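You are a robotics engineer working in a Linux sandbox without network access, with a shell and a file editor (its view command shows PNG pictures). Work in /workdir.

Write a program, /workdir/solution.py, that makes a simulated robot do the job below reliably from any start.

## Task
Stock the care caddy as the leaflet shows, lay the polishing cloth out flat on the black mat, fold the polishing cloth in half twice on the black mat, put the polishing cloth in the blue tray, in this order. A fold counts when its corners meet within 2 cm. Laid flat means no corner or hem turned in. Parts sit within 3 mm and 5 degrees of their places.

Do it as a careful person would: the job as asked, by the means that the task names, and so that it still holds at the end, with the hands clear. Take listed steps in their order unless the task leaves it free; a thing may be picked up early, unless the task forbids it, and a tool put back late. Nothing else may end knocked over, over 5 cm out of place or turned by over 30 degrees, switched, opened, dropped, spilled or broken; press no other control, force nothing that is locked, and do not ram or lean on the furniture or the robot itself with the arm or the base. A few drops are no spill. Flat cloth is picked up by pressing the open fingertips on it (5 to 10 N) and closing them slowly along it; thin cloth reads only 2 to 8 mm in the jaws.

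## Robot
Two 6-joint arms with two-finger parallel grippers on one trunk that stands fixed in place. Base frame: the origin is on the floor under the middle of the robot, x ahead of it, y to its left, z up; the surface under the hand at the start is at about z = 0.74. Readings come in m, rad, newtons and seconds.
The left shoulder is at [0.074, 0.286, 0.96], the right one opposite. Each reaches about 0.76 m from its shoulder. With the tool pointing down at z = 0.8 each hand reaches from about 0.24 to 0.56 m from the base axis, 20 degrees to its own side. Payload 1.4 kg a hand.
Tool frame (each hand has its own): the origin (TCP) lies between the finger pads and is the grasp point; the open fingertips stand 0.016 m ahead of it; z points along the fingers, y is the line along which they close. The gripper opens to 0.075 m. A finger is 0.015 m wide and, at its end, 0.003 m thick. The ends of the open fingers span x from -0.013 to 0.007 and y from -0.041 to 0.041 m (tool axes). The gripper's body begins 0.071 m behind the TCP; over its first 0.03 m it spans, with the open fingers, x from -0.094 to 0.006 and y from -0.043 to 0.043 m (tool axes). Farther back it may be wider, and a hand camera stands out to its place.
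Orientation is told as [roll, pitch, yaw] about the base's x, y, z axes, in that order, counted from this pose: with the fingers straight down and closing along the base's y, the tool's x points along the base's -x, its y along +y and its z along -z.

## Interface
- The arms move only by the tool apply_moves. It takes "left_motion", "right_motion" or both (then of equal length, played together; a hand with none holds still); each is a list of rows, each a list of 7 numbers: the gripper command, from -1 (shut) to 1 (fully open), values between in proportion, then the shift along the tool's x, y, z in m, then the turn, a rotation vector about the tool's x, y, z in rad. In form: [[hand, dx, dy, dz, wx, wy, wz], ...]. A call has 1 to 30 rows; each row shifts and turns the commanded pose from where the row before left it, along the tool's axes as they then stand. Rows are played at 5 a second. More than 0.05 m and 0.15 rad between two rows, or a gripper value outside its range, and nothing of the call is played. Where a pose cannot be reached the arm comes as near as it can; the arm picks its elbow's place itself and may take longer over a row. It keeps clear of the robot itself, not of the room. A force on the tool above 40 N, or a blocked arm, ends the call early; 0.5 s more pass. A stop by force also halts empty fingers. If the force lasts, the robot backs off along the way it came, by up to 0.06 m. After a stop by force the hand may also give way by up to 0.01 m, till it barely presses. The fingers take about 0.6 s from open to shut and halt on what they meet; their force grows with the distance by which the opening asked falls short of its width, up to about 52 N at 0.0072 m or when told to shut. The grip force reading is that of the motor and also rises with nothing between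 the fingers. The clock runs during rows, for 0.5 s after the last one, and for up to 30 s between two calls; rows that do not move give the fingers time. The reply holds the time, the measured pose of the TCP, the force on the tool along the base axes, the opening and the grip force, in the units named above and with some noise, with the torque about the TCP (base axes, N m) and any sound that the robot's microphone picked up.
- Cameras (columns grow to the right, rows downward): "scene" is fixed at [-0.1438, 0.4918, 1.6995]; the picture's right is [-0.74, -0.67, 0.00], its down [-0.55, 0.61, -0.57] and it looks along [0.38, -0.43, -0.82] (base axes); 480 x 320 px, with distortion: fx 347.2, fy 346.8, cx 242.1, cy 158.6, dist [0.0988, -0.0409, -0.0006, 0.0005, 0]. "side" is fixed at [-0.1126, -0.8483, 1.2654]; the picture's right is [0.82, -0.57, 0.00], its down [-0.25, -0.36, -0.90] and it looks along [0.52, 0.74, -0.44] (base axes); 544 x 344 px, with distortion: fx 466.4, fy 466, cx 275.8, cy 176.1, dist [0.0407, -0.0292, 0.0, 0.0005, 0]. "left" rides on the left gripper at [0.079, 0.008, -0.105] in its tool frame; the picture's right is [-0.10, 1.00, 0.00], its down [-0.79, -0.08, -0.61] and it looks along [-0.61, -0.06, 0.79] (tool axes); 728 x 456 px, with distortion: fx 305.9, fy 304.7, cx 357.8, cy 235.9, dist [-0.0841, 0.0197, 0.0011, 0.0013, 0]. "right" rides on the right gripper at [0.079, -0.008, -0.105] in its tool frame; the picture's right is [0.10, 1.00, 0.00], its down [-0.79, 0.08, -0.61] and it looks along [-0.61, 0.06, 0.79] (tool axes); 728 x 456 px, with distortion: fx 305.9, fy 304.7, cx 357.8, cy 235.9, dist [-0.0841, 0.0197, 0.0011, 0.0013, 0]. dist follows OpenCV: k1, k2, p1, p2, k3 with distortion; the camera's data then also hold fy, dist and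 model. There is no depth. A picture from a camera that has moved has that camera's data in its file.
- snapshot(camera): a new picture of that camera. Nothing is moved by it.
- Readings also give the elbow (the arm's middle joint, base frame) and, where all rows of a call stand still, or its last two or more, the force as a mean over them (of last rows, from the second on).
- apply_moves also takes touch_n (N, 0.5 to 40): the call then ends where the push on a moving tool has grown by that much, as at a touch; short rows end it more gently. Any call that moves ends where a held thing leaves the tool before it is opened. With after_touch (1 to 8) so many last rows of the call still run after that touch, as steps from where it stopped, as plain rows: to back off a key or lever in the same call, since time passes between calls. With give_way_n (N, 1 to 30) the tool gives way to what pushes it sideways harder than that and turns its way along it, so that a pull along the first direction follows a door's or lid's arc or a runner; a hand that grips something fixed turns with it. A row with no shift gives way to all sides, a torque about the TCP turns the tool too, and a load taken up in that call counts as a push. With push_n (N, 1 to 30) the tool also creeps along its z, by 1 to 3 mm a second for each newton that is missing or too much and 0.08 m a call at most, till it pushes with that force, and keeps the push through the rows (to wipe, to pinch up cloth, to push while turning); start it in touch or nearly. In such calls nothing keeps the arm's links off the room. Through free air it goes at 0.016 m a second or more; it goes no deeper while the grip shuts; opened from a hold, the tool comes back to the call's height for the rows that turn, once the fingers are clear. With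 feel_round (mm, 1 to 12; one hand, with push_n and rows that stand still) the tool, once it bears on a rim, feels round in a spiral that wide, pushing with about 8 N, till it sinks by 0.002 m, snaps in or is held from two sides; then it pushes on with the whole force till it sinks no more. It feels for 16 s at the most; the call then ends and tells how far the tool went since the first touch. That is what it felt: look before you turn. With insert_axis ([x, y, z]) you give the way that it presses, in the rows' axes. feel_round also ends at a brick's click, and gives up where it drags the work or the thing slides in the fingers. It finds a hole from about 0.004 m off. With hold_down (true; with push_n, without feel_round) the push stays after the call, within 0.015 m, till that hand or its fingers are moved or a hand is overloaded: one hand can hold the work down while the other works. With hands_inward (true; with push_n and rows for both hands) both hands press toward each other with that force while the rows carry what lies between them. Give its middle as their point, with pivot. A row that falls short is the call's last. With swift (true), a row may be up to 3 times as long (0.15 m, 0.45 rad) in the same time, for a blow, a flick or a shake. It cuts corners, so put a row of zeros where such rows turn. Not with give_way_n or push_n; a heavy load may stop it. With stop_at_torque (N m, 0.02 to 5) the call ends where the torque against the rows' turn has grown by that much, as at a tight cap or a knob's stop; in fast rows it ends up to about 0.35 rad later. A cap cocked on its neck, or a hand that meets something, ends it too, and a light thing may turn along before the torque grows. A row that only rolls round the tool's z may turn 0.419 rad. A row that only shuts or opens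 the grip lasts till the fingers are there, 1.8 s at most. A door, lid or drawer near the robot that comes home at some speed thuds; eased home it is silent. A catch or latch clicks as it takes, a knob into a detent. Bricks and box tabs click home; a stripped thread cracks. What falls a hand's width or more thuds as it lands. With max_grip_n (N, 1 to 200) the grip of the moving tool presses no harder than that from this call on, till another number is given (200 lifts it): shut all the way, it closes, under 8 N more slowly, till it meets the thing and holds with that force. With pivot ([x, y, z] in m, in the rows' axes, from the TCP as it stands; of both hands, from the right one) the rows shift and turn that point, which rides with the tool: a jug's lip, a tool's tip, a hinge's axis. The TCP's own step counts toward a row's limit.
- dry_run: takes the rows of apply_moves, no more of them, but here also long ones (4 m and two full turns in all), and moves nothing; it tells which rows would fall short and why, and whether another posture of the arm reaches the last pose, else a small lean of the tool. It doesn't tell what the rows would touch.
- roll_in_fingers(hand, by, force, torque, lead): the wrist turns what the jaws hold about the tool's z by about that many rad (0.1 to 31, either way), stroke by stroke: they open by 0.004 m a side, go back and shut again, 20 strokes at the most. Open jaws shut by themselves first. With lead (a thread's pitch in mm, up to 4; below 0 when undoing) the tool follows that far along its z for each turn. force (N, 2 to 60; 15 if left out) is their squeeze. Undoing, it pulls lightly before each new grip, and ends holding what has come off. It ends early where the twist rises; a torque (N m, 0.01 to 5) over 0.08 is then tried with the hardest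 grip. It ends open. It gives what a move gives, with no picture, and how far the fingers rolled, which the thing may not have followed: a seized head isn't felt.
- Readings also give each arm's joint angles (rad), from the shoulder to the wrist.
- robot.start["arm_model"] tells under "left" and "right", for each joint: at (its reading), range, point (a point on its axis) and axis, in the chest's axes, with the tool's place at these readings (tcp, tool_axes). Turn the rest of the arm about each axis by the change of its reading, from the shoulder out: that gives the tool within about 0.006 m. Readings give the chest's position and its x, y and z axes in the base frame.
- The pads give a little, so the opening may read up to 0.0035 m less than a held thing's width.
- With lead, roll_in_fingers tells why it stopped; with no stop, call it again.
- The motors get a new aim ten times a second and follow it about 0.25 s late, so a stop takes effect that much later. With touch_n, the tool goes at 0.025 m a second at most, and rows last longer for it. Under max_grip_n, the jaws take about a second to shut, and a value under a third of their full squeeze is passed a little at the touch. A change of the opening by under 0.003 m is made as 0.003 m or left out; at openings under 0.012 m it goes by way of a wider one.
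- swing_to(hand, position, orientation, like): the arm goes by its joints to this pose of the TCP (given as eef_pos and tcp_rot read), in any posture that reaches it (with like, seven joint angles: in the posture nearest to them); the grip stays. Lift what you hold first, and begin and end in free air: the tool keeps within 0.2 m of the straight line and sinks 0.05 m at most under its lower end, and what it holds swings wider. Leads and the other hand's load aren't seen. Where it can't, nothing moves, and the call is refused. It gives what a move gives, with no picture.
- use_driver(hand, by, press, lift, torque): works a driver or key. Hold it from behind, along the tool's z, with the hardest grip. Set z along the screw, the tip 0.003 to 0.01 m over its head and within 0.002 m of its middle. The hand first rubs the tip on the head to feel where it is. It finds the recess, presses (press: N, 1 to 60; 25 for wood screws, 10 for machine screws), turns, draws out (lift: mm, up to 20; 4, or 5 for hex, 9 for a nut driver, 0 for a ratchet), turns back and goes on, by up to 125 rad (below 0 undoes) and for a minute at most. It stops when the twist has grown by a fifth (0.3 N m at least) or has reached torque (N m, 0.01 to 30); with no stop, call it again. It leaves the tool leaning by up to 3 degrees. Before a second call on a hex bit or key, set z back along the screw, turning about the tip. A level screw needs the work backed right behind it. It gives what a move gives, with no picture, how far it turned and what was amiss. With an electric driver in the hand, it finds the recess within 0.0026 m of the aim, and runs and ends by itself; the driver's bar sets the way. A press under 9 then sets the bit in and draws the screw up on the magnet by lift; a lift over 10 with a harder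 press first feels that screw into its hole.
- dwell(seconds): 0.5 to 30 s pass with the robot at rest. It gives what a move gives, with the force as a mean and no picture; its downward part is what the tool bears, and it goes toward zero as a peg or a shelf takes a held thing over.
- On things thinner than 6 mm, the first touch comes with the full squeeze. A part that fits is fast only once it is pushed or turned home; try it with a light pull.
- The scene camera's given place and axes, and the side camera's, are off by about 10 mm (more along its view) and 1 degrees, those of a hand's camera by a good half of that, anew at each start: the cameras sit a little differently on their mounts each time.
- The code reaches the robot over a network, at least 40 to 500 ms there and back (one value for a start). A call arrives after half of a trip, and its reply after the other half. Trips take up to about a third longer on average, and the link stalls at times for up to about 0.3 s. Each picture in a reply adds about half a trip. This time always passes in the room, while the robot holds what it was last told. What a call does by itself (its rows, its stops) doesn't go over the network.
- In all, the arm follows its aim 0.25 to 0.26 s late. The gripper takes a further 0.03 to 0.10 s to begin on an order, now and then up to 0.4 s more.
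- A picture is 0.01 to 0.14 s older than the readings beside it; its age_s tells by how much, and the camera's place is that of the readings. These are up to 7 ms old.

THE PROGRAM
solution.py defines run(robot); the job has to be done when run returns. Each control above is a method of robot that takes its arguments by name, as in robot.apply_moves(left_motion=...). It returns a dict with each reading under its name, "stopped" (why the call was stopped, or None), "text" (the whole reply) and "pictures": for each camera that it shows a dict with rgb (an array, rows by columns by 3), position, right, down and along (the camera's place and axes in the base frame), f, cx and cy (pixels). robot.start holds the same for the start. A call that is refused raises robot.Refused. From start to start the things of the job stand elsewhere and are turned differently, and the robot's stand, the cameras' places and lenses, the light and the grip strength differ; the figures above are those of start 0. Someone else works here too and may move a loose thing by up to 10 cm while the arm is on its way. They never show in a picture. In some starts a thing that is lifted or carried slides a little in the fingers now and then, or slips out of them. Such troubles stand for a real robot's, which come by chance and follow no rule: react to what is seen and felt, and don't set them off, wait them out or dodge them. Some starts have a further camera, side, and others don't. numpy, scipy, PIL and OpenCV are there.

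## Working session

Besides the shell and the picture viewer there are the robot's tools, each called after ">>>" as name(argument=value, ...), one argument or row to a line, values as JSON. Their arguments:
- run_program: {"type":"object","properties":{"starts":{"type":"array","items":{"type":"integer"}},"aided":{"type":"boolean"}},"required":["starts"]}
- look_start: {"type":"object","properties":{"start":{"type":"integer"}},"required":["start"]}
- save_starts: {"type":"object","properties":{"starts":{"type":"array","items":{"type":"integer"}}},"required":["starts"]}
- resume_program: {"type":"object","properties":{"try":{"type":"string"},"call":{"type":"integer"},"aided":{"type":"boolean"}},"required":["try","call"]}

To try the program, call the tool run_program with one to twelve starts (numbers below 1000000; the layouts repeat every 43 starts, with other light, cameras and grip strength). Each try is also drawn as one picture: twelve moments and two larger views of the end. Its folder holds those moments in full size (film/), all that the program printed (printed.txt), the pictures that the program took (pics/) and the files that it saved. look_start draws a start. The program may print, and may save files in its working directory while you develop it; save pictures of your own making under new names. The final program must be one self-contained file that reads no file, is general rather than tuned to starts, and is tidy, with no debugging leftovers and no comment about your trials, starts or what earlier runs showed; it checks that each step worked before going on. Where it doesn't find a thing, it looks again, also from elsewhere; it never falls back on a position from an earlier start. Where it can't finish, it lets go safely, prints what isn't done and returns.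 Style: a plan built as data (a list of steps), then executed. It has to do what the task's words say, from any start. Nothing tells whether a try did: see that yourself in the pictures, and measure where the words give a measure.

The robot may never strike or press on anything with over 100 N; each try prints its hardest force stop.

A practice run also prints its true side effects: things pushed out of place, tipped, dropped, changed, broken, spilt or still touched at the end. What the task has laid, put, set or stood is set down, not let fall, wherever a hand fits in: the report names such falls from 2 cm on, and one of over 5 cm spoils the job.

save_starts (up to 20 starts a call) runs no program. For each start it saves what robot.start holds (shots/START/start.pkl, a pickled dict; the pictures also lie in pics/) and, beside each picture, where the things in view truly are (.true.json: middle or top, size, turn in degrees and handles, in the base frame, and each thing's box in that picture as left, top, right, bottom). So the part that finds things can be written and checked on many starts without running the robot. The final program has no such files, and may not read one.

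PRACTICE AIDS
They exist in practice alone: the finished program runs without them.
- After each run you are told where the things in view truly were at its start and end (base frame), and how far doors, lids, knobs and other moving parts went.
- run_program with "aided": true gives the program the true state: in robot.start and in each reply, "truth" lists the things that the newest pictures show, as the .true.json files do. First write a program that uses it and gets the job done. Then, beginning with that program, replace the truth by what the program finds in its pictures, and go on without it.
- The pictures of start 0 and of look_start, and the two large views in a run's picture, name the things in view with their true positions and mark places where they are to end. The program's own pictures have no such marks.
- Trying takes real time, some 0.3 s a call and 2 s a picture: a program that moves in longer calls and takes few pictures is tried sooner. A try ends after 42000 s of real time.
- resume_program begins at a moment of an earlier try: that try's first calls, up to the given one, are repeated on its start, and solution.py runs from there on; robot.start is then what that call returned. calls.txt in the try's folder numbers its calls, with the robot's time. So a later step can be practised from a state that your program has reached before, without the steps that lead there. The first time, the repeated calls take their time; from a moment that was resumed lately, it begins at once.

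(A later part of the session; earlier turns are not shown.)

```bash
cd /workdir; cat src/h_cloth_hands.py
```

```text
class Grasp:
    """A place to pinch the cloth, the way into the cloth from there, and the tip that it was measured from."""

    def __init__(self, point, inward, tip=None):
        self.point, self.inward, self.tip = np.array(point, float), inward, tip


class Track:
    """One hand's way with the cloth: its poses from the pinch on, and how far it turns on the way."""

    def __init__(self, side, grasp, cost, poses, turn=0.0):
        self.side, self.grasp, self.cost, self.poses, self.turn = side, grasp, cost, poses, turn
        self.bulk = None

    def inward(self):
        return rot(self.turn * UP) @ self.grasp.inward


class ClothHands:
    """Finding the cloth, and pinching, sliding and releasing it."""

    WIDTH, FORCE, DEPTH = 0.045, 7.0, 0.026
    ROUNDS, LEVEL = 2, 1.0

    def __init__(self, cell):
        self.cell, self.hands = cell, cell.hands
        self.seen = self.quad = None

    @property
    def middle(self):
        return at_height(self.cell.mat.place, MAT_Z)

    def on_ground(self, point):
        return at_height(point, self.cell.ground(point))

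    def footprint(self, views, centre, half, step=0.001):
        things, walls = [[thing for name, thing in self.cell.room.things.items() if name in names] for names in ([*HOLES, "caddy"], ["leaflet"])]
        return Footprint(views, centre, half, self.cell.ground(centre) + 0.003, things, step, walls)

    def close_up(self, side, centre, half=0.1):
        return self.footprint([self.cell.look(side)], centre, half)

    @staticmethod
    def tip_in(cloth, near, outward, within=0.045):
        tip = cloth.outermost(near, outward, within)
        if tip is None:
            raise Hindered("the cloth is not where it was seen")
        return tip

    def view_of_mat(self, side):
        """A picture, set right by the mat's edges where it shows them."""
        view, mat = self.cell.look(side), self.cell.mat
        cloth = ndimage.binary_dilation(view.cached(clothiness) > 0.7, iterations=6)
        seen = sight(view, mat, mat.place, (10, 5, 3), [0.008] * 3 + [0.015] * 3, cloth)
        if seen and seen[2] > 0.6:
            view.pose = view.tool @ nudge(seen[0]) @ view.mount
        return view

    def look_round(self, centre, views):
        """The cloth near this point, from as many more pictures as it takes to see all its edge."""
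        side = "left" if centre[1] > self.middle[1] else "right"
        for back, yaw in [(0.16, -0.35), (0.13, 0.45), (0.05, -1.1), (0.05, 1.1)]:
            views = views + [self.cell.look_at(side, centre, back, 0.22, yaw)]
            cloth = self.footprint(views, centre, 0.26)
            if len(views) > 1 and cloth.free.all():
                break
        return cloth

    def find(self):
        """Looks for the cloth on the mat, and round the mat if it is not there."""
        cell, (x, y, _) = self.cell, self.middle
        with contextlib.suppress(Hindered):
            cell.travel({side: cell.stance(side, [max(x - 0.06, 0.27), y + hand.sign * 0.21, 1.06], -hand.sign * 0.9)
                         for side, hand in self.hands.items()}, dict.fromkeys(SIDES, OPEN_WIDTH), rest=1)
        views = [self.view_of_mat(side) for side in SIDES]
        rough = self.footprint(views, self.middle, 0.56, 0.004)
        places = [rough.middle] * bool(rough.area > 0.006) + list(self.middle + [[0.12, 0.36, 0], [-0.1, 0.36, 0], [0, -0.3, 0], [-0.15, 0, 0]])
        for place in places:
            on_mat = cell.ground(place) == MAT_Z
            self.seen = self.footprint(views, place, 0.28)
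            if not (on_mat and self.seen.area > 0.006 and self.seen.free.all()):
                self.seen = self.look_round(place, views * on_mat)
            if self.seen.area > 0.006:
                self.quad = Quad(self.seen)
                return
        raise Trouble("the polishing cloth was not found")

    def on_mat(self):
        return bool(np.all(np.abs(apply(inverse(level_frame(self.cell.mat.place)), self.seen.outline)[:, :2]) < MAT_HALF))

    def holds(self, side):
        return self.hands[side].grip < -0.9 and 0.0005 < self.hands[side].width < 0.03

    def on_table(self, side, points, yaws, width):
        """For each yaw, the least lean (nan if there is none) at which both fingertips can stand on this point, or on each of several."""
        leans, fitting = np.radians([0, 8, 16, -8, 24, 32, -16, 40]), True
        for point in np.atleast_2d(points):
            poses = with_tips_at(point, tool_axes(np.asarray(yaws, float)[:, None], leans))
            beyond = shifted(poses, 0.025 * UP + 0.012 * level(self.cell.radial(side, point)))
            fitting &= (self.cell.room_at(side, poses, width + 0.005) > 0.002) & (self.cell.room_at(side, beyond, width) > 0.002)
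        return np.where(fitting.any(axis=1), leans[fitting.argmax(axis=1)], np.nan)

    def options(self, side, points, ridge, width=WIDTH):
        """Ways to set the fingers on these points, as (cost, yaw, lean); best with the ridge between them along that heading."""
        radial = self.cell.radial(side, np.atleast_2d(points)[0])
        yaws = radial + wrap(ridge - radial + np.radians(np.arange(0, 360, 15)))
        return sorted((0.5 * abs(wrap(yaw - ridge, math.pi)) + 0.8 * abs(lean) + 0.1 * abs(yaw - radial), yaw, lean)
                      for yaw, lean in zip(yaws, self.on_table(side, points, yaws, width)) if np.isfinite(lean))

    def along(self, side, stations, yaw, lean, turn):
        """Poses through stations (point, share of the turn done); the last stands on the table. None if out of reach."""
        poses = []
        for point, share in stations[:-1]:
            poses.append(self.cell.leaning(side, point, tool_axes(yaw + share * turn, lean * max(0.0, 1 - 2 * share))))
            if poses[-1] is None:
                return None
        end = stations[-1][0]
        last = self.on_table(side, end, [yaw + turn], 0.03)[0]
        if np.isfinite(last):
            return poses + [with_tips_at(end, tool_axes(yaw + turn, last))]
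        last = self.cell.leaning(side, end + 0.008 * UP, tool_axes(yaw + turn), width=0.03)
        return None if last is None else poses + [last]

    def track(self, side, grasp, option, stations, turn=0.0):
        cost, yaw, lean = option
        poses = self.along(side, stations, yaw, lean, turn) if stations else []
        if poses is None:
            return None
        poses = [with_tips_at(grasp.point, tool_axes(yaw, lean))] + poses
        return Track(side, grasp, cost + 0.8 * math.acos(min(1.0, -poses[-1][2, 2])) + 3 * abs(poses[-1][2, 1]), poses, turn)

    def teams(self, tracks, count=3):
        """The cheapest few choices (cost, a track for each hand that has any) in which the arms keep clear of each other."""
        waiting = {side: [Track(side, None, 0.0, [self.cell.home(side)])] for side in SIDES if side not in tracks}
        pairs = itertools.product(*[filter(None, {**tracks, **waiting}[side]) for side in SIDES])
        found = []
        for pair in sorted(pairs, key=lambda pair: pair[0].cost + pair[1].cost):
            for track in pair:
                track.bulk = track.bulk or self.cell.bulk_at(track.side, track.poses, self.WIDTH)
            if between(pair[0].bulk, pair[1].bulk).min() > 0.012:
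                found.append((pair[0].cost + pair[1].cost, [track for track in pair if track.grasp]))
                if len(found) == count:
                    break
        return found

    def pick(self, teams, width=WIDTH):
        """The cheapest of these teams that the robot itself lets through."""
        for _, team in sorted(teams, key=lambda team: team[0])[:8]:
            closer = {track.side: [0, -0.015 * self.hands[track.side].sign * (len(team) - 1), 0] for track in team}
            if self.cell.can({track.side: [shifted(track.poses[0], closer[track.side])] + track.poses for track in team}, width):
                return team
        raise Hindered("the hands cannot get at the cloth there")

    def hover(self, poses, width, height=0.065):
        """Brings the fingers over these poses at that width; a hand with none goes home."""
        cell = self.cell
        goals = {side: cell.above(side, poses[side], height) if side in poses else cell.home(side) for side in SIDES}
        cell.travel(goals, dict.fromkeys(poses, width), rest=1)

    def approach(self, poses):
        """Brings the fingertips exactly over these poses, close above the cloth."""
        self.cell.move({side: [raised(pose, 0.018), raised(pose, 0.009)] for side, pose in poses.items()}, speed=0.12, rest=1)
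        self.cell.rig.trim(list(poses))

    def press(self, poses, force):
        """Sets the fingertips down at these poses, and leans on both alike with about this force."""
        self.approach(poses)
        self.cell.move(poses, speed=0.12, rest=2)
        for _ in range(self.ROUNDS):
            goals = {}
            for side, pose in poses.items():
                hand, now = self.hands[side], self.cell.pose(side)
                over = hand.force[2] - force
                turn = rot(self.LEVEL * (rotvec(pose[:3, :3] @ now[:3, :3].T) @ now[:3, 0]) * now[:3, 0])
                goals[side] = with_tips_at(tips_of(hand.goal) + np.clip(over / (1200 if over > 0 else 450), -0.012, 0.012) * UP, turn @ hand.goal[:3, :3])
            self.cell.rig.go(goals, rest=1)

    def touch(self, poses, force):
        """Lets the shut fingertips creep down at these poses till they bear on the cloth."""
        self.approach(poses)
        self.cell.move({side: raised(pose, 0.002) for side, pose in poses.items()}, speed=0.12)
        self.cell.rig.play({side: [(self.hands[side].goal, -1.0)] * 4 for side in poses}, push_n=force)

    def pinch(self, poses, width=WIDTH, force=FORCE, lift=0.04):
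        """Presses the open fingertips on the cloth, closes them and lifts a little. Returns the hands that hold it."""
        cell, hands = self.cell, {side: self.hands[side] for side in poses}
        self.press(poses, force)
        grips = [grip_for(w) for w in np.linspace(width, 0.006, round(width / 0.009))] + [-1.0]
        for _ in range(2):
            if not cell.rig.play({side: [(hand.goal, grip) for grip in grips if grip <= max(hand.grip, -1.0)] for side, hand in hands.items()}):
                break
        cell.move({side: cell.above(side, pose, lift) for side, pose in poses.items()}, dict.fromkeys(poses, -1.0), speed=0.12, persist=True)
        return [side for side in poses if self.holds(side)]

    def carry(self, ways, speed=0.13):
        """Takes the hands through these poses, and on past any that they cannot quite reach."""
        while self.cell.move(ways, speed=speed, persist=True) and self.cell.rig.legs_left:
            ways = {side: way[-self.cell.rig.legs_left:] for side, way in ways.items()}

    def lower(self, sides):
        """Brings those of these hands that hold the cloth in the air over the mat, and down."""
        cell, ways = self.cell, {}
        for side in sides:
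            point = cell.tips(side)
            if self.holds(side) and point[2] > MAT_Z + 0.03:
                spot = np.clip(point, np.maximum(self.middle - 0.16, [0.3, -1, 0]), self.middle + 0.16)
                ways[side] = [cell.stance(side, at_height(spot, z), heading(cell.pose(side)[:3, 1]) - math.pi / 2) for z in (point[2], MAT_Z + 0.008)]
        if ways:
            self.carry(ways)

    def lift_off(self, sides):
        self.cell.move({side: self.cell.above(side, self.cell.pose(side), 0.06) for side in sides}, persist=True)

    def let_go(self, inwards, width=WIDTH, wipe=0.0):
        """Opens the fingers on the table, the inner one staying where it is; wipes outward by so much, and lifts them."""
        cell, paths = self.cell, {}
        self.lower(inwards)
        for side, inward in inwards.items():
            closing = cell.pose(side)[:3, 1] * [1, 1, 0]
            away = -width / 2 * (closing @ inward) * closing
            paths[side] = [(shifted(self.hands[side].goal, share * away), grip_for(share * width)) for share in (0.25, 0.5, 0.75, 1, 1)]
        if cell.rig.play(paths):
            cell.set_grips(dict.fromkeys(inwards, grip_for(width)), 3)
        if wipe:
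            cell.shift({side: 0.006 * UP - wipe * inward for side, inward in inwards.items()}, speed=0.06)
        self.lift_off(inwards)

    def put_down(self):
        """Lowers whatever the hands hold to the mat, and opens them."""
        holding = [side for side in SIDES if self.holds(side)]
        if holding:
            self.let_go(dict.fromkeys(holding, np.zeros(3)))

    def strokes(self, side, start, end, yaw=None):
        """Tracks on which the shut fingertips slide along the table from start to end, best at this yaw."""
        return [Track(side, Grasp(start, unit(start - end)), cost, [with_tips_at(point, tool_axes(yaw, lean)) for point in (start, end)])
                for cost, yaw, lean in self.options(side, [start, end], self.cell.radial(side, start) if yaw is None else yaw, 0.01)[:9]]

    def slide(self, team, force=4.0):
        """Presses the shut fingertips on the cloth and draws it along their tracks."""
        self.hover({track.side: track.poses[0] for track in team}, 0.0, 0.035)
        self.touch({track.side: track.poses[0] for track in team}, force)
        self.cell.shift({track.side: (track.poses[1] - track.poses[0])[:3, 3] for track in team}, speed=0.06, push_n=force)
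        self.lift_off([track.side for track in team])

    def drag(self, sides, start, by):
        """One of these hands draws the cloth along from a point."""
        start = at_height(start, MAT_Z)
        self.slide(self.pick([team for side in sides for team in self.teams({side: self.strokes(side, start, start + by)})], 0.0))
```

```bash
cd /workdir; cat src/k_spreading.py
```

```text
class Spreading(ClothHands):
    """Laying the cloth out flat: hanging it up and laying it down till it is open, then seeing to its corners."""

    SIDE_LENGTH, HANG = 0.283, 0.265
    CORNER_HANDS = ("right", "right", "left", "left")

    def __init__(self, cell):
        super().__init__(cell)
        self.luck = np.random.default_rng(0)
        self.spent, self.tried, self.areas, self.passed = [], [], [], set()

    def best_place(self):
        """Where on the mat the middle of the open cloth is easiest to reach."""
        return np.clip([0.42, 0.0, MAT_Z], self.middle - [0.028, 0.02, 0], self.middle + [0.028, 0.02, 0])

    def doubtful(self, quad):
        """The corners that may be turned in."""
        return [i for i in np.argsort(-quad.blunt) if quad.missing[i] > 0.018 or i not in self.passed and max(quad.blunt[i], 0.6 * quad.missing[i]) > 0.0055]

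    def is_flat(self):
        quad = self.quad
        return (self.seen.area > 0.078 and self.on_mat() and not self.doubtful(quad) and quad.sides.min() > 0.274 and quad.dent < 0.009
                and abs(quad.yaw) < 0.25 and apart(quad.middle, self.best_place()) < 0.05)

    def grasp(self, tip):
        return Grasp(self.on_ground(tip.point + self.DEPTH * tip.inward), tip.inward, tip.point)

    def aim(self, side, tip):
        """How far a close picture shows a tip of the cloth from where it was seen."""
        cloth = self.close_up(side, tip)
        if np.min(np.linalg.norm((cloth.outline - tip)[:, :2], axis=1), initial=1) > 0.022:
            raise Hindered("the cloth is not where it was seen")
        return min([(near.point - tip) * [1, 1, 0] for near in cloth.tips() if apart(near.point, tip) < 0.025], key=np.linalg.norm, default=0.0)

    def take(self, team):
        """Pinches with each hand, and once more with one that missed."""
        self.hover({track.side: track.poses[0] for track in team}, self.WIDTH)
        for deeper in (0.0, 0.008):
            held = self.pinch({track.side: shifted(track.poses[0], self.aim(track.side, track.grasp.tip) + deeper * track.grasp.inward)
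                               for track in team})
            team = [track for track in team if track.side not in held]
            if not team:
                return
            self.cell.move({track.side: self.cell.above(track.side, track.poses[0], 0.065) for track in team},
                           {track.side: grip_for(self.WIDTH) for track in team}, rest=2)
        raise Hindered("the cloth did not come up in the fingers")

    def stretch(self):
        """Draws the hands apart till the cloth is taut between them; returns their distance."""
        def spread():
            return apart(self.cell.tips("left"), self.cell.tips("right"))

        asked = spread()
        while asked < 0.44 and all(self.holds(side) for side in SIDES):
            stopped = self.cell.shift({side: [0, hand.sign * 0.012, 0] for side, hand in self.hands.items()}, speed=0.1)
            asked += 0.024
            pull = (self.hands["right"].force[1] - self.hands["left"].force[1]) / 2
            if stopped or (asked - spread() > 0.015 and pull > 2.3) or asked - spread() > 0.035:
                return spread() - 0.006 - 0.002 * max(pull - 2, 0)
        return spread()

    @staticmethod
    def descent(start, end, hang):
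        """Points from which a hanging cloth lands with its tail at start, and is drawn out and dragged on to end."""
        along, length = unit((end - start) * [1, 1, 0]), apart(start, end)
        profile = [(0.0, 1.08), (0.04, 0.92), (0.2, 0.76), (0.55, 0.5), (0.88, 0.25), (1.04, 0.13)]
        points = [at_height(start + min(run * hang, length - 0.03) * along, MAT_Z + rise * hang) for run, rise in profile]
        return points + [at_height(end - 0.008 * along, MAT_Z + 0.018), end]

    def laying(self, side, width, way):
        """One hand's stations as both lay down a cloth held this wide, away from the robot (way 1) or toward it."""
        end = self.best_place() + [0.125 * way, self.hands[side].sign * width / 2, 0.001]
        start = np.array([max(self.middle[0] - 0.26, 0.215) if way > 0 else self.middle[0] + 0.2, *end[1:]])
        return [(point, 1.0) for point in self.descent(start, end, self.HANG)]

    def hanging_teams(self, pair, width):
        """Teams that take the cloth by a left and a right place, turn it square and lay it down as it trails."""
        edge, low = pair[0].point - pair[1].point, (pair[0].point + pair[1].point) / 2
        swing = wrap(math.pi / 2 - heading(edge))
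        options = [self.options(side, grasp.point, heading(grasp.inward))[:9] for side, grasp in zip(SIDES, pair)]
        trailing = np.cross(unit(edge), self.seen.middle - low)[2]
        teams = []
        for way in (1, -1) if abs(swing) < 2.1 else ():
            tracks = {}
            for side, grasp, choices in zip(SIDES, pair, options):
                sign, laying = self.hands[side].sign, self.laying(side, width, way)
                top = np.array([min(laying[0][0][0], 0.55), self.best_place()[1], 1.07])
                stations = [(at_height(low + share * (top - low), low[2] + share ** 0.6 * (top[2] - low[2]))
                             + sign * (0.5 - 0.04 * share) * rot(share * swing * UP) @ edge, share) for share in (0.15, 0.4, 0.7, 1.0)]
                askew = wrap(heading(grasp.inward) - heading(-sign * edge))
                tracks[side] = [self.track(side, grasp, option, stations + laying, swing + np.clip(askew, -1, 1) - askew) for option in choices]
            teams += [(cost + 0.3 * abs(swing) + np.clip(-60 * way * trailing, 0, 3), team) for cost, team in self.teams(tracks)]
        return teams

    def hang(self, first, second, width):
        """Takes the cloth up taut between both hands, and lays it down on the mat."""
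        cell = self.cell
        team = self.pick([team for pair in ((first, second), (second, first)) for team in self.hanging_teams(pair, width) if team[0] < 3.5])
        yield
        self.take(team)
        self.carry({track.side: track.poses[1:5] for track in team}, 0.2)
        width, way = self.stretch(), np.sign(team[0].poses[-1][0, 3] - self.middle[0])
        poses = {track.side: self.along(track.side, self.laying(track.side, width, way), heading(track.poses[0][:3, 1]) - math.pi / 2 + track.turn, 0, 0)
                 for track in team}
        if None in poses.values() or not cell.can(poses, 0.0):
            poses = {track.side: track.poses[5:] for track in team}
        self.carry(poses, 0.15)
        self.spent = [cell.tips(side) for side in SIDES]
        self.let_go({track.side: track.inward() for track in team})

    def drape(self, grasp, hang=0.37):
        """Hangs the cloth from one place and draws it out across the mat."""
        teams = []
        for side in SIDES:
            options, tracks = self.options(side, grasp.point, heading(grasp.inward))[:4], []
            for direction in np.radians([-90, -115, -70, 90, 115, 70]):
                along, turn = level(direction), wrap(direction + math.pi - heading(grasp.inward))
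                end = self.middle + 0.004 * UP + 0.4 * hang * along + [np.clip(0.41 - self.middle[0], -0.05, 0.05), 0, 0]
                descent = self.descent(end - 1.2 * hang * along, end, hang)
                tail = np.array([at_height(point, MAT_Z + 0.01) for point in descent[:3]])
                snags = sum(thing.distance(tail).min() < 0.03 for thing in self.cell.room.things.values())
                stations = [(at_height(grasp.point + share * (descent[0] - grasp.point), grasp.point[2] + share ** 0.5 * hang), share)
                            for share in (0.1, 0.35, 0.65)] + [(point, 1.0) for point in descent]
                tracks += [self.track(side, grasp, (cost + (1.1 - part) * abs(turn) + snags + abs(along[0]) / 2, yaw, lean), stations, part * turn)
                           for cost, yaw, lean in options for part in (1.0, 0.5)]
            teams += self.teams({side: tracks})
        track, = self.pick(teams)
        yield
        self.take([track])
        self.carry({track.side: track.poses[1:]}, 0.2)
        self.spent = []
        self.let_go({track.side: track.inward()})

    def beside(self, tip):
        """A grasp some way along the longer straight edge that runs from a tip, or None if it has no such edge."""
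        run, way = max((self.seen.straight_run(tip.index, way), way) for way in (-1, 1))
        index = tip.index + way * min(run - 12, 110)
        inward = np.cross(UP, unit(self.seen.at(index + 10) - self.seen.at(index - 10)))
        return Grasp(self.on_ground(self.seen.at(index) + 0.016 * inward), unit(inward + tip.inward), tip.point) if run > 70 else None

    def liftings(self):
        """Ways to take the cloth up and lay it down again, as (promise, action, its grasps)."""
        cloth = self.seen
        tips = cloth.tips()
        stuck = len(self.areas) > 3 and max(self.areas[-3:]) < min(max(self.areas[:-3]) + 0.003, 0.06)
        rim = [Tip(cloth.at(i), np.cross(UP, unit(cloth.at(i + 15) - cloth.at(i - 15))), i, 0.03) for i in range(0, len(cloth.outline), 90)]
        heaped = self.cell.ground(cloth.middle) < MAT_Z
        found = [((0.6 if stuck else 0.1) * tip.chance * (0.1 if heaped and tip.inward[0] < -0.1 else 1), self.drape, [self.grasp(tip)])
                 for tip in tips + rim]
        for first, second in () if heaped else itertools.combinations(tips, 2):
            length = apart(first.point, second.point)
            if 0.15 < length <= 0.31:
                found.append((cloth.hem_chance(first, second), self.hang, [self.grasp(first), self.grasp(second), 0.24]))
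            for end, corner in ((first, second), (second, first)) if length > 0.29 and cloth.area < 0.06 else ():
                if self.beside(corner):
                    found.append((0.4 * corner.chance, self.hang, [self.grasp(end), self.beside(corner), 0.3]))
        return found

    def freshness(self, grasps):
        """Less than 1 for places at which the cloth was last held, or could not be taken."""
        used = [sum(apart(grasp.point, point) < 0.05 for point in self.spent) for grasp in grasps if isinstance(grasp, Grasp)]
        return 0.8 ** sum(used) * 0.3 ** min(used)

    def pull_corners(self, ends):
        """Presses each hand on a corner and draws it out; ends tells where each lies, its way inward and where it belongs."""
        def team_for(tips, inset=0.018):
            return self.pick(self.teams({side: self.strokes(side, at_height(tips[side] + inset * inward, MAT_Z), at_height(goal + inset * inward, MAT_Z))
                                         for side, (_, inward, goal) in ends.items()}), 0.0)

        self.hover({track.side: track.poses[0] for track in team_for({side: end[0] for side, end in ends.items()})}, 0.05, 0.08)
        self.slide(team_for({side: self.tip_in(self.close_up(side, tip), tip, -inward) for side, (tip, inward, _) in ends.items()}))

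    def tauten(self, quad):
        """Draws out both diagonals, and with that moves the cloth toward its best place."""
        off = self.best_place() - quad.middle
        middle, yaw = quad.middle + off * min(1.0, 0.04 / np.linalg.norm(off)), quad.yaw - np.clip(quad.yaw, -0.2, 0.2)
        outwards = level(yaw + np.radians([-135, -45, 45, 135]))
        goals, tips = middle + (self.SIDE_LENGTH / math.sqrt(2) + 0.006) * outwards, quad.corners
        for diagonal in sorted([(0, 2), (1, 3)], key=lambda pair: apart(*quad.corners[list(pair)])):
            self.pull_corners({self.CORNER_HANDS[i]: (tips[i], -outwards[i], goals[i]) for i in diagonal})
            tips = middle + (quad.corners - quad.middle) @ rot((quad.yaw - yaw) * UP)

    def inspect(self, side, corner, inward):
        """A corner's tip and how blunt it is, as seen from over the cloth, from where one that only stands up looks whole."""
        spot = corner + 0.075 * inward
        poses = [with_tips_at(spot, tool_axes(yaw, lean)) for _, yaw, lean in self.options(side, spot, heading(inward) + math.pi / 2) if level(yaw) @ inward < 0.3]
        track, = self.pick(self.teams({side: [Track(side, Grasp(spot, inward), 0.0, [pose]) for pose in poses]}), OPEN_WIDTH)
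        self.hover({side: track.poses[0]}, OPEN_WIDTH, 0.075)
        cloth = self.close_up(side, corner)
        tip = self.tip_in(cloth, corner + 0.01 * inward, -inward, 0.05)
        edge = cloth.outline[np.linalg.norm(cloth.outline - tip, axis=1) < 0.05]
        say('   blunt', round(1000 * cloth.bluntness(tip, inward), 1))
        return at_height(edge[(edge - tip) @ inward < 0.005].mean(axis=0), MAT_Z), cloth.bluntness(tip, inward)

    def skim(self, side, start, end, inward, rise):
        """Feels for the cloth at start, and passes the shut fingertips to end this high above it."""
        cell, hand = self.cell, self.hands[side]
        track, = self.pick(self.teams({side: self.strokes(side, start, end, heading(inward) + math.pi / 2)}), 0.0)
        self.hover({side: track.poses[0]}, 0.0, 0.035)
        self.touch({side: track.poses[0]}, 3.0)
        height = hand.pose[2, 3] + rise
        cell.shift({side: (rise + 0.003) * UP})
        for share in [0.0] + [1 / 7] * 7:
            cell.shift({side: share * (end - start) + 0.8 * (height - hand.pose[2, 3]) * UP}, speed=0.08)
        self.lift_off([side])

    def turn_out(self, quad, i):
        """Looks closely at a corner, and brushes it open if it is turned over."""
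        side, corner, inward = self.CORNER_HANDS[i], at_height(quad.corners[i], MAT_Z), quad.inwards[i]
        for rise in (0.003, 0.0015, None):
            tip, blunt = self.inspect(side, corner, inward)
            if blunt < 0.0065 and quad.missing[i] < 0.018 or blunt < 0.005:
                return self.passed.add(i)
            if rise:
                self.skim(side, tip + (max(blunt, quad.missing[i]) + 0.022) * inward, tip - (quad.missing[i] + 0.022) * inward, inward, rise)

    def scrape(self, quad, side):
        """Draws one side of the cloth out over the mat's edge and back, which strips out whatever is tucked under it."""
        ends = [i for i in range(4) if self.CORNER_HANDS[i] == side]
        out, hem = np.array([0.0, self.hands[side].sign, 0.0]), quad.corners[ends].mean(axis=0)
        tucked = np.clip(max(1.5 * quad.missing[ends].max(), self.SIDE_LENGTH - quad.sides[1::2].min()), 0.025, 0.06)
        run = MAT_HALF[1] - np.min((quad.corners[ends] - self.middle) @ out) + tucked + 0.012
        self.drag([side], hem - max(tucked + 0.025, run + (hem - self.middle) @ out - MAT_HALF[1] + 0.012) * out, run * out)
        self.drag([other_side(side)], 2 * quad.middle - hem + (run + 0.03) * out, -(run + (quad.middle - self.middle) @ out) * out)

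    def remedies(self, quad):
        """What may be done for a nearly flat cloth without lifting it, best first."""
        if self.seen.area < 0.062 or quad.fill < 0.86 or quad.missing.max() > 0.04 or abs(quad.yaw) > 0.4:
            return []
        turned = self.doubtful(quad)
        sides = sorted(SIDES, key=lambda side: -sum(quad.blunt[i] for i in range(4) if self.CORNER_HANDS[i] == side))
        narrow = quad.sides[1::2].min() < 0.268 and quad.size[0] > 0.265 or quad.dent > 0.009 and quad.sides.min() > 0.268
        hems = [(self.scrape, side) for side in sides if narrow]
        if self.seen.area < 0.072 or quad.sides.min() < 0.24:
            return hems
        corners = [(self.turn_out, i) for i in turned] + [(self.scrape, self.CORNER_HANDS[i]) for i in turned]
        first = corners + [(self.tauten,)] if quad.sides.min() > 0.265 else [(self.tauten,)] + corners
        return first + hems + first

    def dress(self):
        """Does the next of these that has not been tried since the cloth was laid; false if none is left."""
        remedies = self.remedies(self.quad)
        for place, remedy in enumerate(remedies):
            if self.tried.count(remedy) < remedies[:place + 1].count(remedy):
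                self.tried.append(remedy)
                say('  act', remedy[0].__name__, remedy[1:])
                remedy[0](self.quad, *remedy[1:])
                return True
        return False

    def lift(self):
        """Takes the cloth up and lays it down again, in the most promising way that the hands can go."""
        self.areas.append(self.seen.area)
        chosen = sorted(((promise * self.freshness(grasps) * self.luck.uniform(0.8, 1.2), action, grasps)
                         for promise, action, grasps in self.liftings()), key=lambda choice: -choice[0])
        for promise, action, grasps in chosen[:14]:
            moves = action(*grasps)
            try:
                next(moves)
            except Hindered:
                say('  no plan', action.__name__, round(promise, 2)); continue
            say('  act', action.__name__, round(promise, 2), [label(g) for g in grasps])
            self.spent += [grasp.point for grasp in grasps[:2]]
            self.tried, self.passed = [], set()
            return next(moves, None)
        raise Trouble("the polishing cloth lies where the hands cannot take it")

    def spread(self):
        if not self.dress():
            self.lift()
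```

```bash
cd /workdir; cat dev/hooks.py dev/x_dev.py; cat dev/x_v.py; cat dev/mk.sh; cat dev/resume.txt | tail -5
```

```text
# ---------------- development hooks ----------------
import pickle, time, os, sys, traceback
np.set_printoptions(precision=3, suppress=True, linewidth=200)
_LOG = open('log.txt', 'w')
_STATE = dict(calls=0, truth={}, t0=time.time(), shots=0, t=0, label='G', was='')
def say(*a):
    print(f"[{_STATE['calls']} t{_STATE['t']} r{time.time()-_STATE['t0']:.0f}]", *a, file=_LOG, flush=True)
def TR(name='polishing cloth'):
    return _STATE['truth'].get(name)
class Spy:
    def __init__(self, robot):
        self._r = robot; self.start = robot.start; self.Refused = robot.Refused
        _STATE['truth'].update({t['name']: t for t in robot.start.get('truth', [])})
    def __getattr__(self, name):
        f = getattr(self._r, name)
        def call(**kw):
            r = f(**kw); _STATE['calls'] += 1; _STATE['t'] = r.get('t', _STATE['t'])
            _STATE['truth'].update({t['name']: t for t in r.get('truth', [])})
            odd = {k: v for k, v in r.items() if k not in ('text', 'truth', 'pictures', 't', 'taken') and not k.startswith(('left_', 'right_', 'chest')) and 'joints allow' not in k and k != 'stops so far' and v is not None}
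            if odd and name != 'dry_run': say('   note', name, {k: v for k, v in kw.items() if 'motion' not in k}, str(odd)[:330])
            if name == 'dry_run' and 'short' in r['text']: print(_STATE['calls'], 'DRY', {k: v for k, v in odd.items()}, file=_CALLS, flush=True)
            return r
        return call
    def __getstate__(self): return dict(start=self.start)
    def __setstate__(self, d): self.__dict__.update(d); self._r = None
_look = Cell.look
def _spy_look(self, side, *a, **k):
    v = _look(self, side, *a, **k); _STATE['shots'] += 1
    os.makedirs('views', exist_ok=True)
    v.name = f"{_STATE['calls']:03d}_{side}"
    d = {k: x for k, x in v.__dict__.items() if k not in ('images', 'hidden', 'rgb')}
    d['png'] = cv2.imencode('.png', v.rgb)[1]; d['hid'] = np.packbits(v.hidden); d['truth'] = dict(_STATE['truth']); d['tag'] = _STATE.get('tag')
    d['tools'] = {s: self.pose(s) for s in SIDES}; d['widths'] = {s: self.hands[s].width for s in SIDES}; d['mat'] = None if self.mat is None else self.mat.place
    pickle.dump(d, open(f'views/{v.name}.pkl', 'wb'))
    return v
Cell.look = _spy_look
def tag(t): _STATE['tag'] = t
_CALLS = open('calls.log', 'w')
_take = Rig.take
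def _spy_take(self, reply):
    r = _take(self, reply); c = _STATE.get('cell')
    if c: print(_STATE['calls'], _STATE['t'], sys._getframe(2).f_code.co_name, *[f"{s[0]} tips {((c.tips(s) - MAT_Z*UP)*1000).round().astype(int).tolist()} aim {((h.aim - h.pose)[:3, 3]*1000).round().astype(int).tolist()} F {h.force.round(1).tolist()} w {h.width*1000:.1f} tilt {c.pose(s)[2, 1]*1000:.0f} |".replace(', ', ',') for s, h in self.hands.items()], file=_CALLS, flush=True)
    return r
Rig.take = _spy_take
_cell = Cell.__init__
def _spy_cell(self, robot): _cell(self, robot); _STATE['cell'] = self
Cell.__init__ = _spy_cell

I = lambda v: str((np.array(v)*1000).round().astype(int).tolist()).replace(' ', '')
def corners(): return np.array(TR()['own_corners'])
def label(g):
    if not isinstance(g, Grasp) or not TR(): return g if not isinstance(g, Grasp) else '?'
    d = np.linalg.norm((corners() - g.tip)[:, :2], axis=1); return f"{np.argmin(d)}{'' if np.sort(d)[1] > 0.035 else '+'}" if d.min() < 0.022 else '-'
def short_trace(): return ' | '.join(l.strip()[-70:] for l in traceback.format_exc().splitlines() if ('File' in l and 'solution' in l) or 'Error' in l)[-500:]
def state(h, t):
    if h.quad is None: return
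    k = corners(); D = np.linalg.norm(k[:, None]-k[None], axis=2); f, q = h.seen, h.quad; more = ''
    if f.area > 0.06 or t[0] != 'S':
        ids = [int(np.argmin(np.linalg.norm(k-p, axis=1))) for p in q.corners]
        more = f"sides {I(q.sides)} fill {q.fill:.3f} dent {I(q.dent)} yaw {math.degrees(q.yaw):.0f} "
        if t[0] == 'S': more += f"off {I((q.middle-h.best_place())[:2])} miss {I(q.missing)} blunt {I(q.blunt)} true {I([(k[i]-p)@w for i, p, w in zip(ids, q.corners, q.inwards)])} z {I(k[ids, 2]-0.744)}"
        else: more += f"box {I(q.box)} mat {int(h.on_mat())} " + (f"at {I(k - np.r_[k.mean(0)[:2], MAT_Z])} MAX {D.max()*1000:.0f} xy {np.linalg.norm((k[:, None]-k[None])[..., :2], axis=2).max()*1000:.0f}" if D.max() < 0.12 else "MEET " + str({f'{i}{j}': int(D[i, j]*1000) for i in range(4) for j in range(i) if D[i, j] < 0.12}).replace(' ', '').replace("'", '') + f" z {I(k[:, 2] - MAT_Z)}")
        if t[0] == 'T': more += f" tray {I(np.abs(h.in_tray_axes(f.outline)).max(0))} mid {I(h.in_tray_axes(f.middle))} top {TR()['top_z']}"
    say('STATE', t, f"open {TR()['lies_open']} area {f.area:.4f}", more); checkpoint(h.cell, h)
def checkpoint(c, h=None):
    os.makedirs('ck', exist_ok=True)
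    st = {k: v for k, v in c.rig.robot.start.items() if k != 'pictures'}
    if not os.path.exists('ck/start.pkl'): pickle.dump(dict(st, pictures={s: c.rig.robot.start['pictures'][s] for s in SIDES}), open('ck/start.pkl', 'wb'))
    more = dict(things={n: (type(t).__name__, t.__dict__) for n, t in c.room.things.items()}, tray=c.tray.place, caddy=c.caddy.place)
    k = _STATE['stocking']; more['loose'] = [p.name for p in k.loose]; more['poses'] = {p.name: v for p, v in k.poses.items()}
    pickle.dump(dict(hands={s: {k: v for k, v in h.__dict__.items() if k != 'arm'} for s, h in c.hands.items()}, errors={s: a.errors for s, a in c.arms.items()},
                     sightings=pickle.dumps([]), mat=c.mat.place, truth=dict(_STATE['truth']), calls=_STATE['calls'], **more), open(f"ck/{_STATE['calls']}.pkl", 'wb'))
def parts_by_truth(c):
    for p in PARTS:
        if TR(p.name): c.room.things[p.name] = p.post(standing(at_height(TR(p.name)['centre'], TR(p.name)['foot_top_z'][0])))
_KINDS = {'lay the': 'S', 'find the polishing': 'S', 'fold the polishing cloth in half again': 'G', 'fold the': 'F', 'put the': 'T'}
def kind(step): return next((v for k, v in _KINDS.items() if step.name.startswith(k)), None)
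def begin(step):
    _STATE['n'] = _STATE.get('n', -1) + (kind(step) is not None); _STATE['label'] = f"{kind(step)}{_STATE['n']}" if kind(step) else ''
    tag(('over ' if step.name.startswith('find the pol') else 'do ') + _STATE['label'] if kind(step) else 'survey' if step.name.startswith('find') else 'stock')
def tag(t): _STATE['tag'] = 'over ' + _STATE['label'] if t == 'over' else t
def after(step):
    if kind(step) and TR(): state(_STATE['cloth'], _STATE['label'])
    elif not kind(step) and _STATE['cell'].caddy is not None: checkpoint(_STATE['cell'])
_WORDS = next((l.split()[1:] for l in open('/workdir/dev/resume.txt') if l.strip() and l.split()[0] == os.path.basename(os.getcwd())[:3]), [])
def first_step(plan):
    c, h, k = _STATE['cell'], plan[6].actions[0][1].__self__, plan[1].put_down.__self__; _STATE.update(cloth=h, stocking=k)
    if _WORDS == ['cloth']:
        tag('survey'); c.survey(); parts_by_truth(c); return 6
    if not _WORDS: return 0
    d = pickle.load(open(f'/workdir/runs/{_WORDS[0]}/ck/{_WORDS[1]}.pkl', 'rb'))
    for s in SIDES: 'probe' in _WORDS[2] or c.hands[s].__dict__.update(d['hands'][s]); c.arms[s].errors = d['errors'][s]
    c.mat, c.tray, c.caddy = Mat(d['mat']), Tray(d['tray']), Caddy(d['caddy']); _STATE['truth'] = d['truth']; _STATE['calls'] = d['calls']
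    for n, (cls, x) in d['things'].items(): t = globals()[cls].__new__(globals()[cls]); t.__dict__.update(x); c.room.things[n] = t
    if 'loose' in d: k.loose = [p for p in PARTS if p.name in d['loose']]; k.poses = {p: d['poses'][p.name] for p in PARTS if p.name in d['poses']}
    def look(t='S'): _STATE['label'] = t + 'r'; tag('over'); h.find_in_tray() if t == 'T' else h.find(); state(h, t + 'r'); tag('do')
    def upto(n): del plan[n:]
    for n in ' '.join(_WORDS[2:]).split(';'):
        try: result = eval(n, dict(globals(), c=c, h=h, k=k, look=look, plan=plan, upto=upto))
        except Exception: say('ERROR', short_trace()); result = None
    return result if type(result) is int else len(plan)
def probe(h, places):
    c = h.cell; x, y, _ = h.middle
    c.travel({side: c.stance(side, [max(x - 0.06, 0.27), y + hand.sign * 0.21, 1.06], -hand.sign * 0.9) for side, hand in h.hands.items()}, dict.fromkeys(SIDES, OPEN_WIDTH), rest=1)
    class Done(Exception): pass
    def stop(poses, *a): raise Done(str({s: (round(math.degrees(heading(p[:3, 1]))) - 90, round(math.degrees(math.acos(-p[2, 2])))) for s, p in poses.items()}))
    h.hover = stop
    for dx, dy, yaw in places:
        q = h.quad = Quad.__new__(Quad); q.yaw = math.radians(yaw); q.middle = h.best_place() + [dx, dy, 0.003]
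        q.corners = q.middle + 0.2 * level(q.yaw + np.radians([-135, -45, 45, 135]))
        try: h.fold_once()
        except Done as e: say('ok', dx, dy, yaw, e)
        except Hindered as e: say('no', dx, dy, yaw)
def spans(h, track, point):
    """true distances from a point to the corners on its right and on its left, upper layer first"""
    k = corners(); o = k - point; inw = track.grasp.inward; aside = o @ np.cross(UP, inw); near = o @ inw < (0.2 if _STATE['label'][0] == 'G' else 0.09)
    return [sorted((round(1000*math.hypot(*o[i, :2])), i) for i in range(4) if near[i] and s*aside[i] > 0) for s in (-1, 1)]
def brief(x): return ' '.join('/'.join(f'{d}({i})' for d, i in sorted(side, key=lambda t: t[1])) for side in x)
def aimed(h, track, right, left, out):
    if TR(): say('   aim', track.side[0], I([right, left, np.nan_to_num(out)]), 'true from aim', brief(spans(h, track, tips_of(track.poses[0]))))
    _STATE['was'] = _STATE['tag'] if not _STATE['tag'].startswith('st') else _STATE['was']; tag('st ' + _STATE['label'] + track.side[0])
def pinched(h, track, right, left, off):
    tips = h.cell.tips(track.side); tag(_STATE['was']) if track.side == 'right' or _STATE['label'][0] == 'G' else None
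    say('   GOT', track.side[0], I([right, left]), f'off {off*1000:.1f} w {h.hands[track.side].width*1000:.1f} tips {((tips - tips_of(track.poses[0])) @ np.cross(UP, track.grasp.inward))*1000:.1f}',
        *(['true', brief(spans(h, track, tips)), 'z', I(corners()[:, 2] - MAT_Z)] if TR() else []))
def stage(h, side, name):
    if not TR(): return
    t = _STATE['tag']; tag('st ' + name); h.cell.look(side); tag(t); k = corners(); o = h.cell.tips(side)
    say('   ST', name, *[f'{i}:' + I(k[i] - o) for i in range(4)], 'w', I([h.hands[s].width for s in SIDES]))
_run = run
def run(robot):
    robot = Spy(robot)
    if len(_WORDS) > 1: robot.start = pickle.load(open(f'/workdir/runs/{_WORDS[0]}/ck/start.pkl', 'rb'))
    try: _run(robot)
    except Exception: say('CRASH', short_trace())
    say('END')
LIMIT, AGAIN = 3300, 1900
def second(h, plan, mishaps, start, n):
    h.RIDGE_FIRST = (STARTS.index(start) + n) % 2 == 0
    once(plan[9], h.fold_again, mishaps); say('   quartered', h.is_quartered())
    if h.is_bundle():
        once(plan[9], h.square_up, mishaps); say('   quartered', h.is_quartered())
    if h.is_bundle(): carry_out(plan[10], mishaps)
STARTS = [0, 3, 4, 5, 6, 8, 9, 10, 12, 14, 16, 31]
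#!/bin/bash
cd /workdir; cat src/*.py "$@" > solution.py; python3 -m py_compile solution.py && wc -l solution.py; date
130 118_start5 123 look();place(h);look();f1(h);look('F')
131 118_start5 123 look();r1(h);look('F')
132 118_start5 123 look();hump1(h,'left',2,3,45,0);hump1(h,'right',1,0,60,0);hump1(h,'left',3,0,55,14);hump1(h,'right',0,3,70,22);look('F')
133 118_start5 123 look();edge1(h,3,32);edge1(h,0,25);edge1(h,2,19);edge1(h,1,13);look('F')
134 118_start5 123 look();m1(h,32,stops=(2,3,4,5,6,7,8,9));look('F')
```

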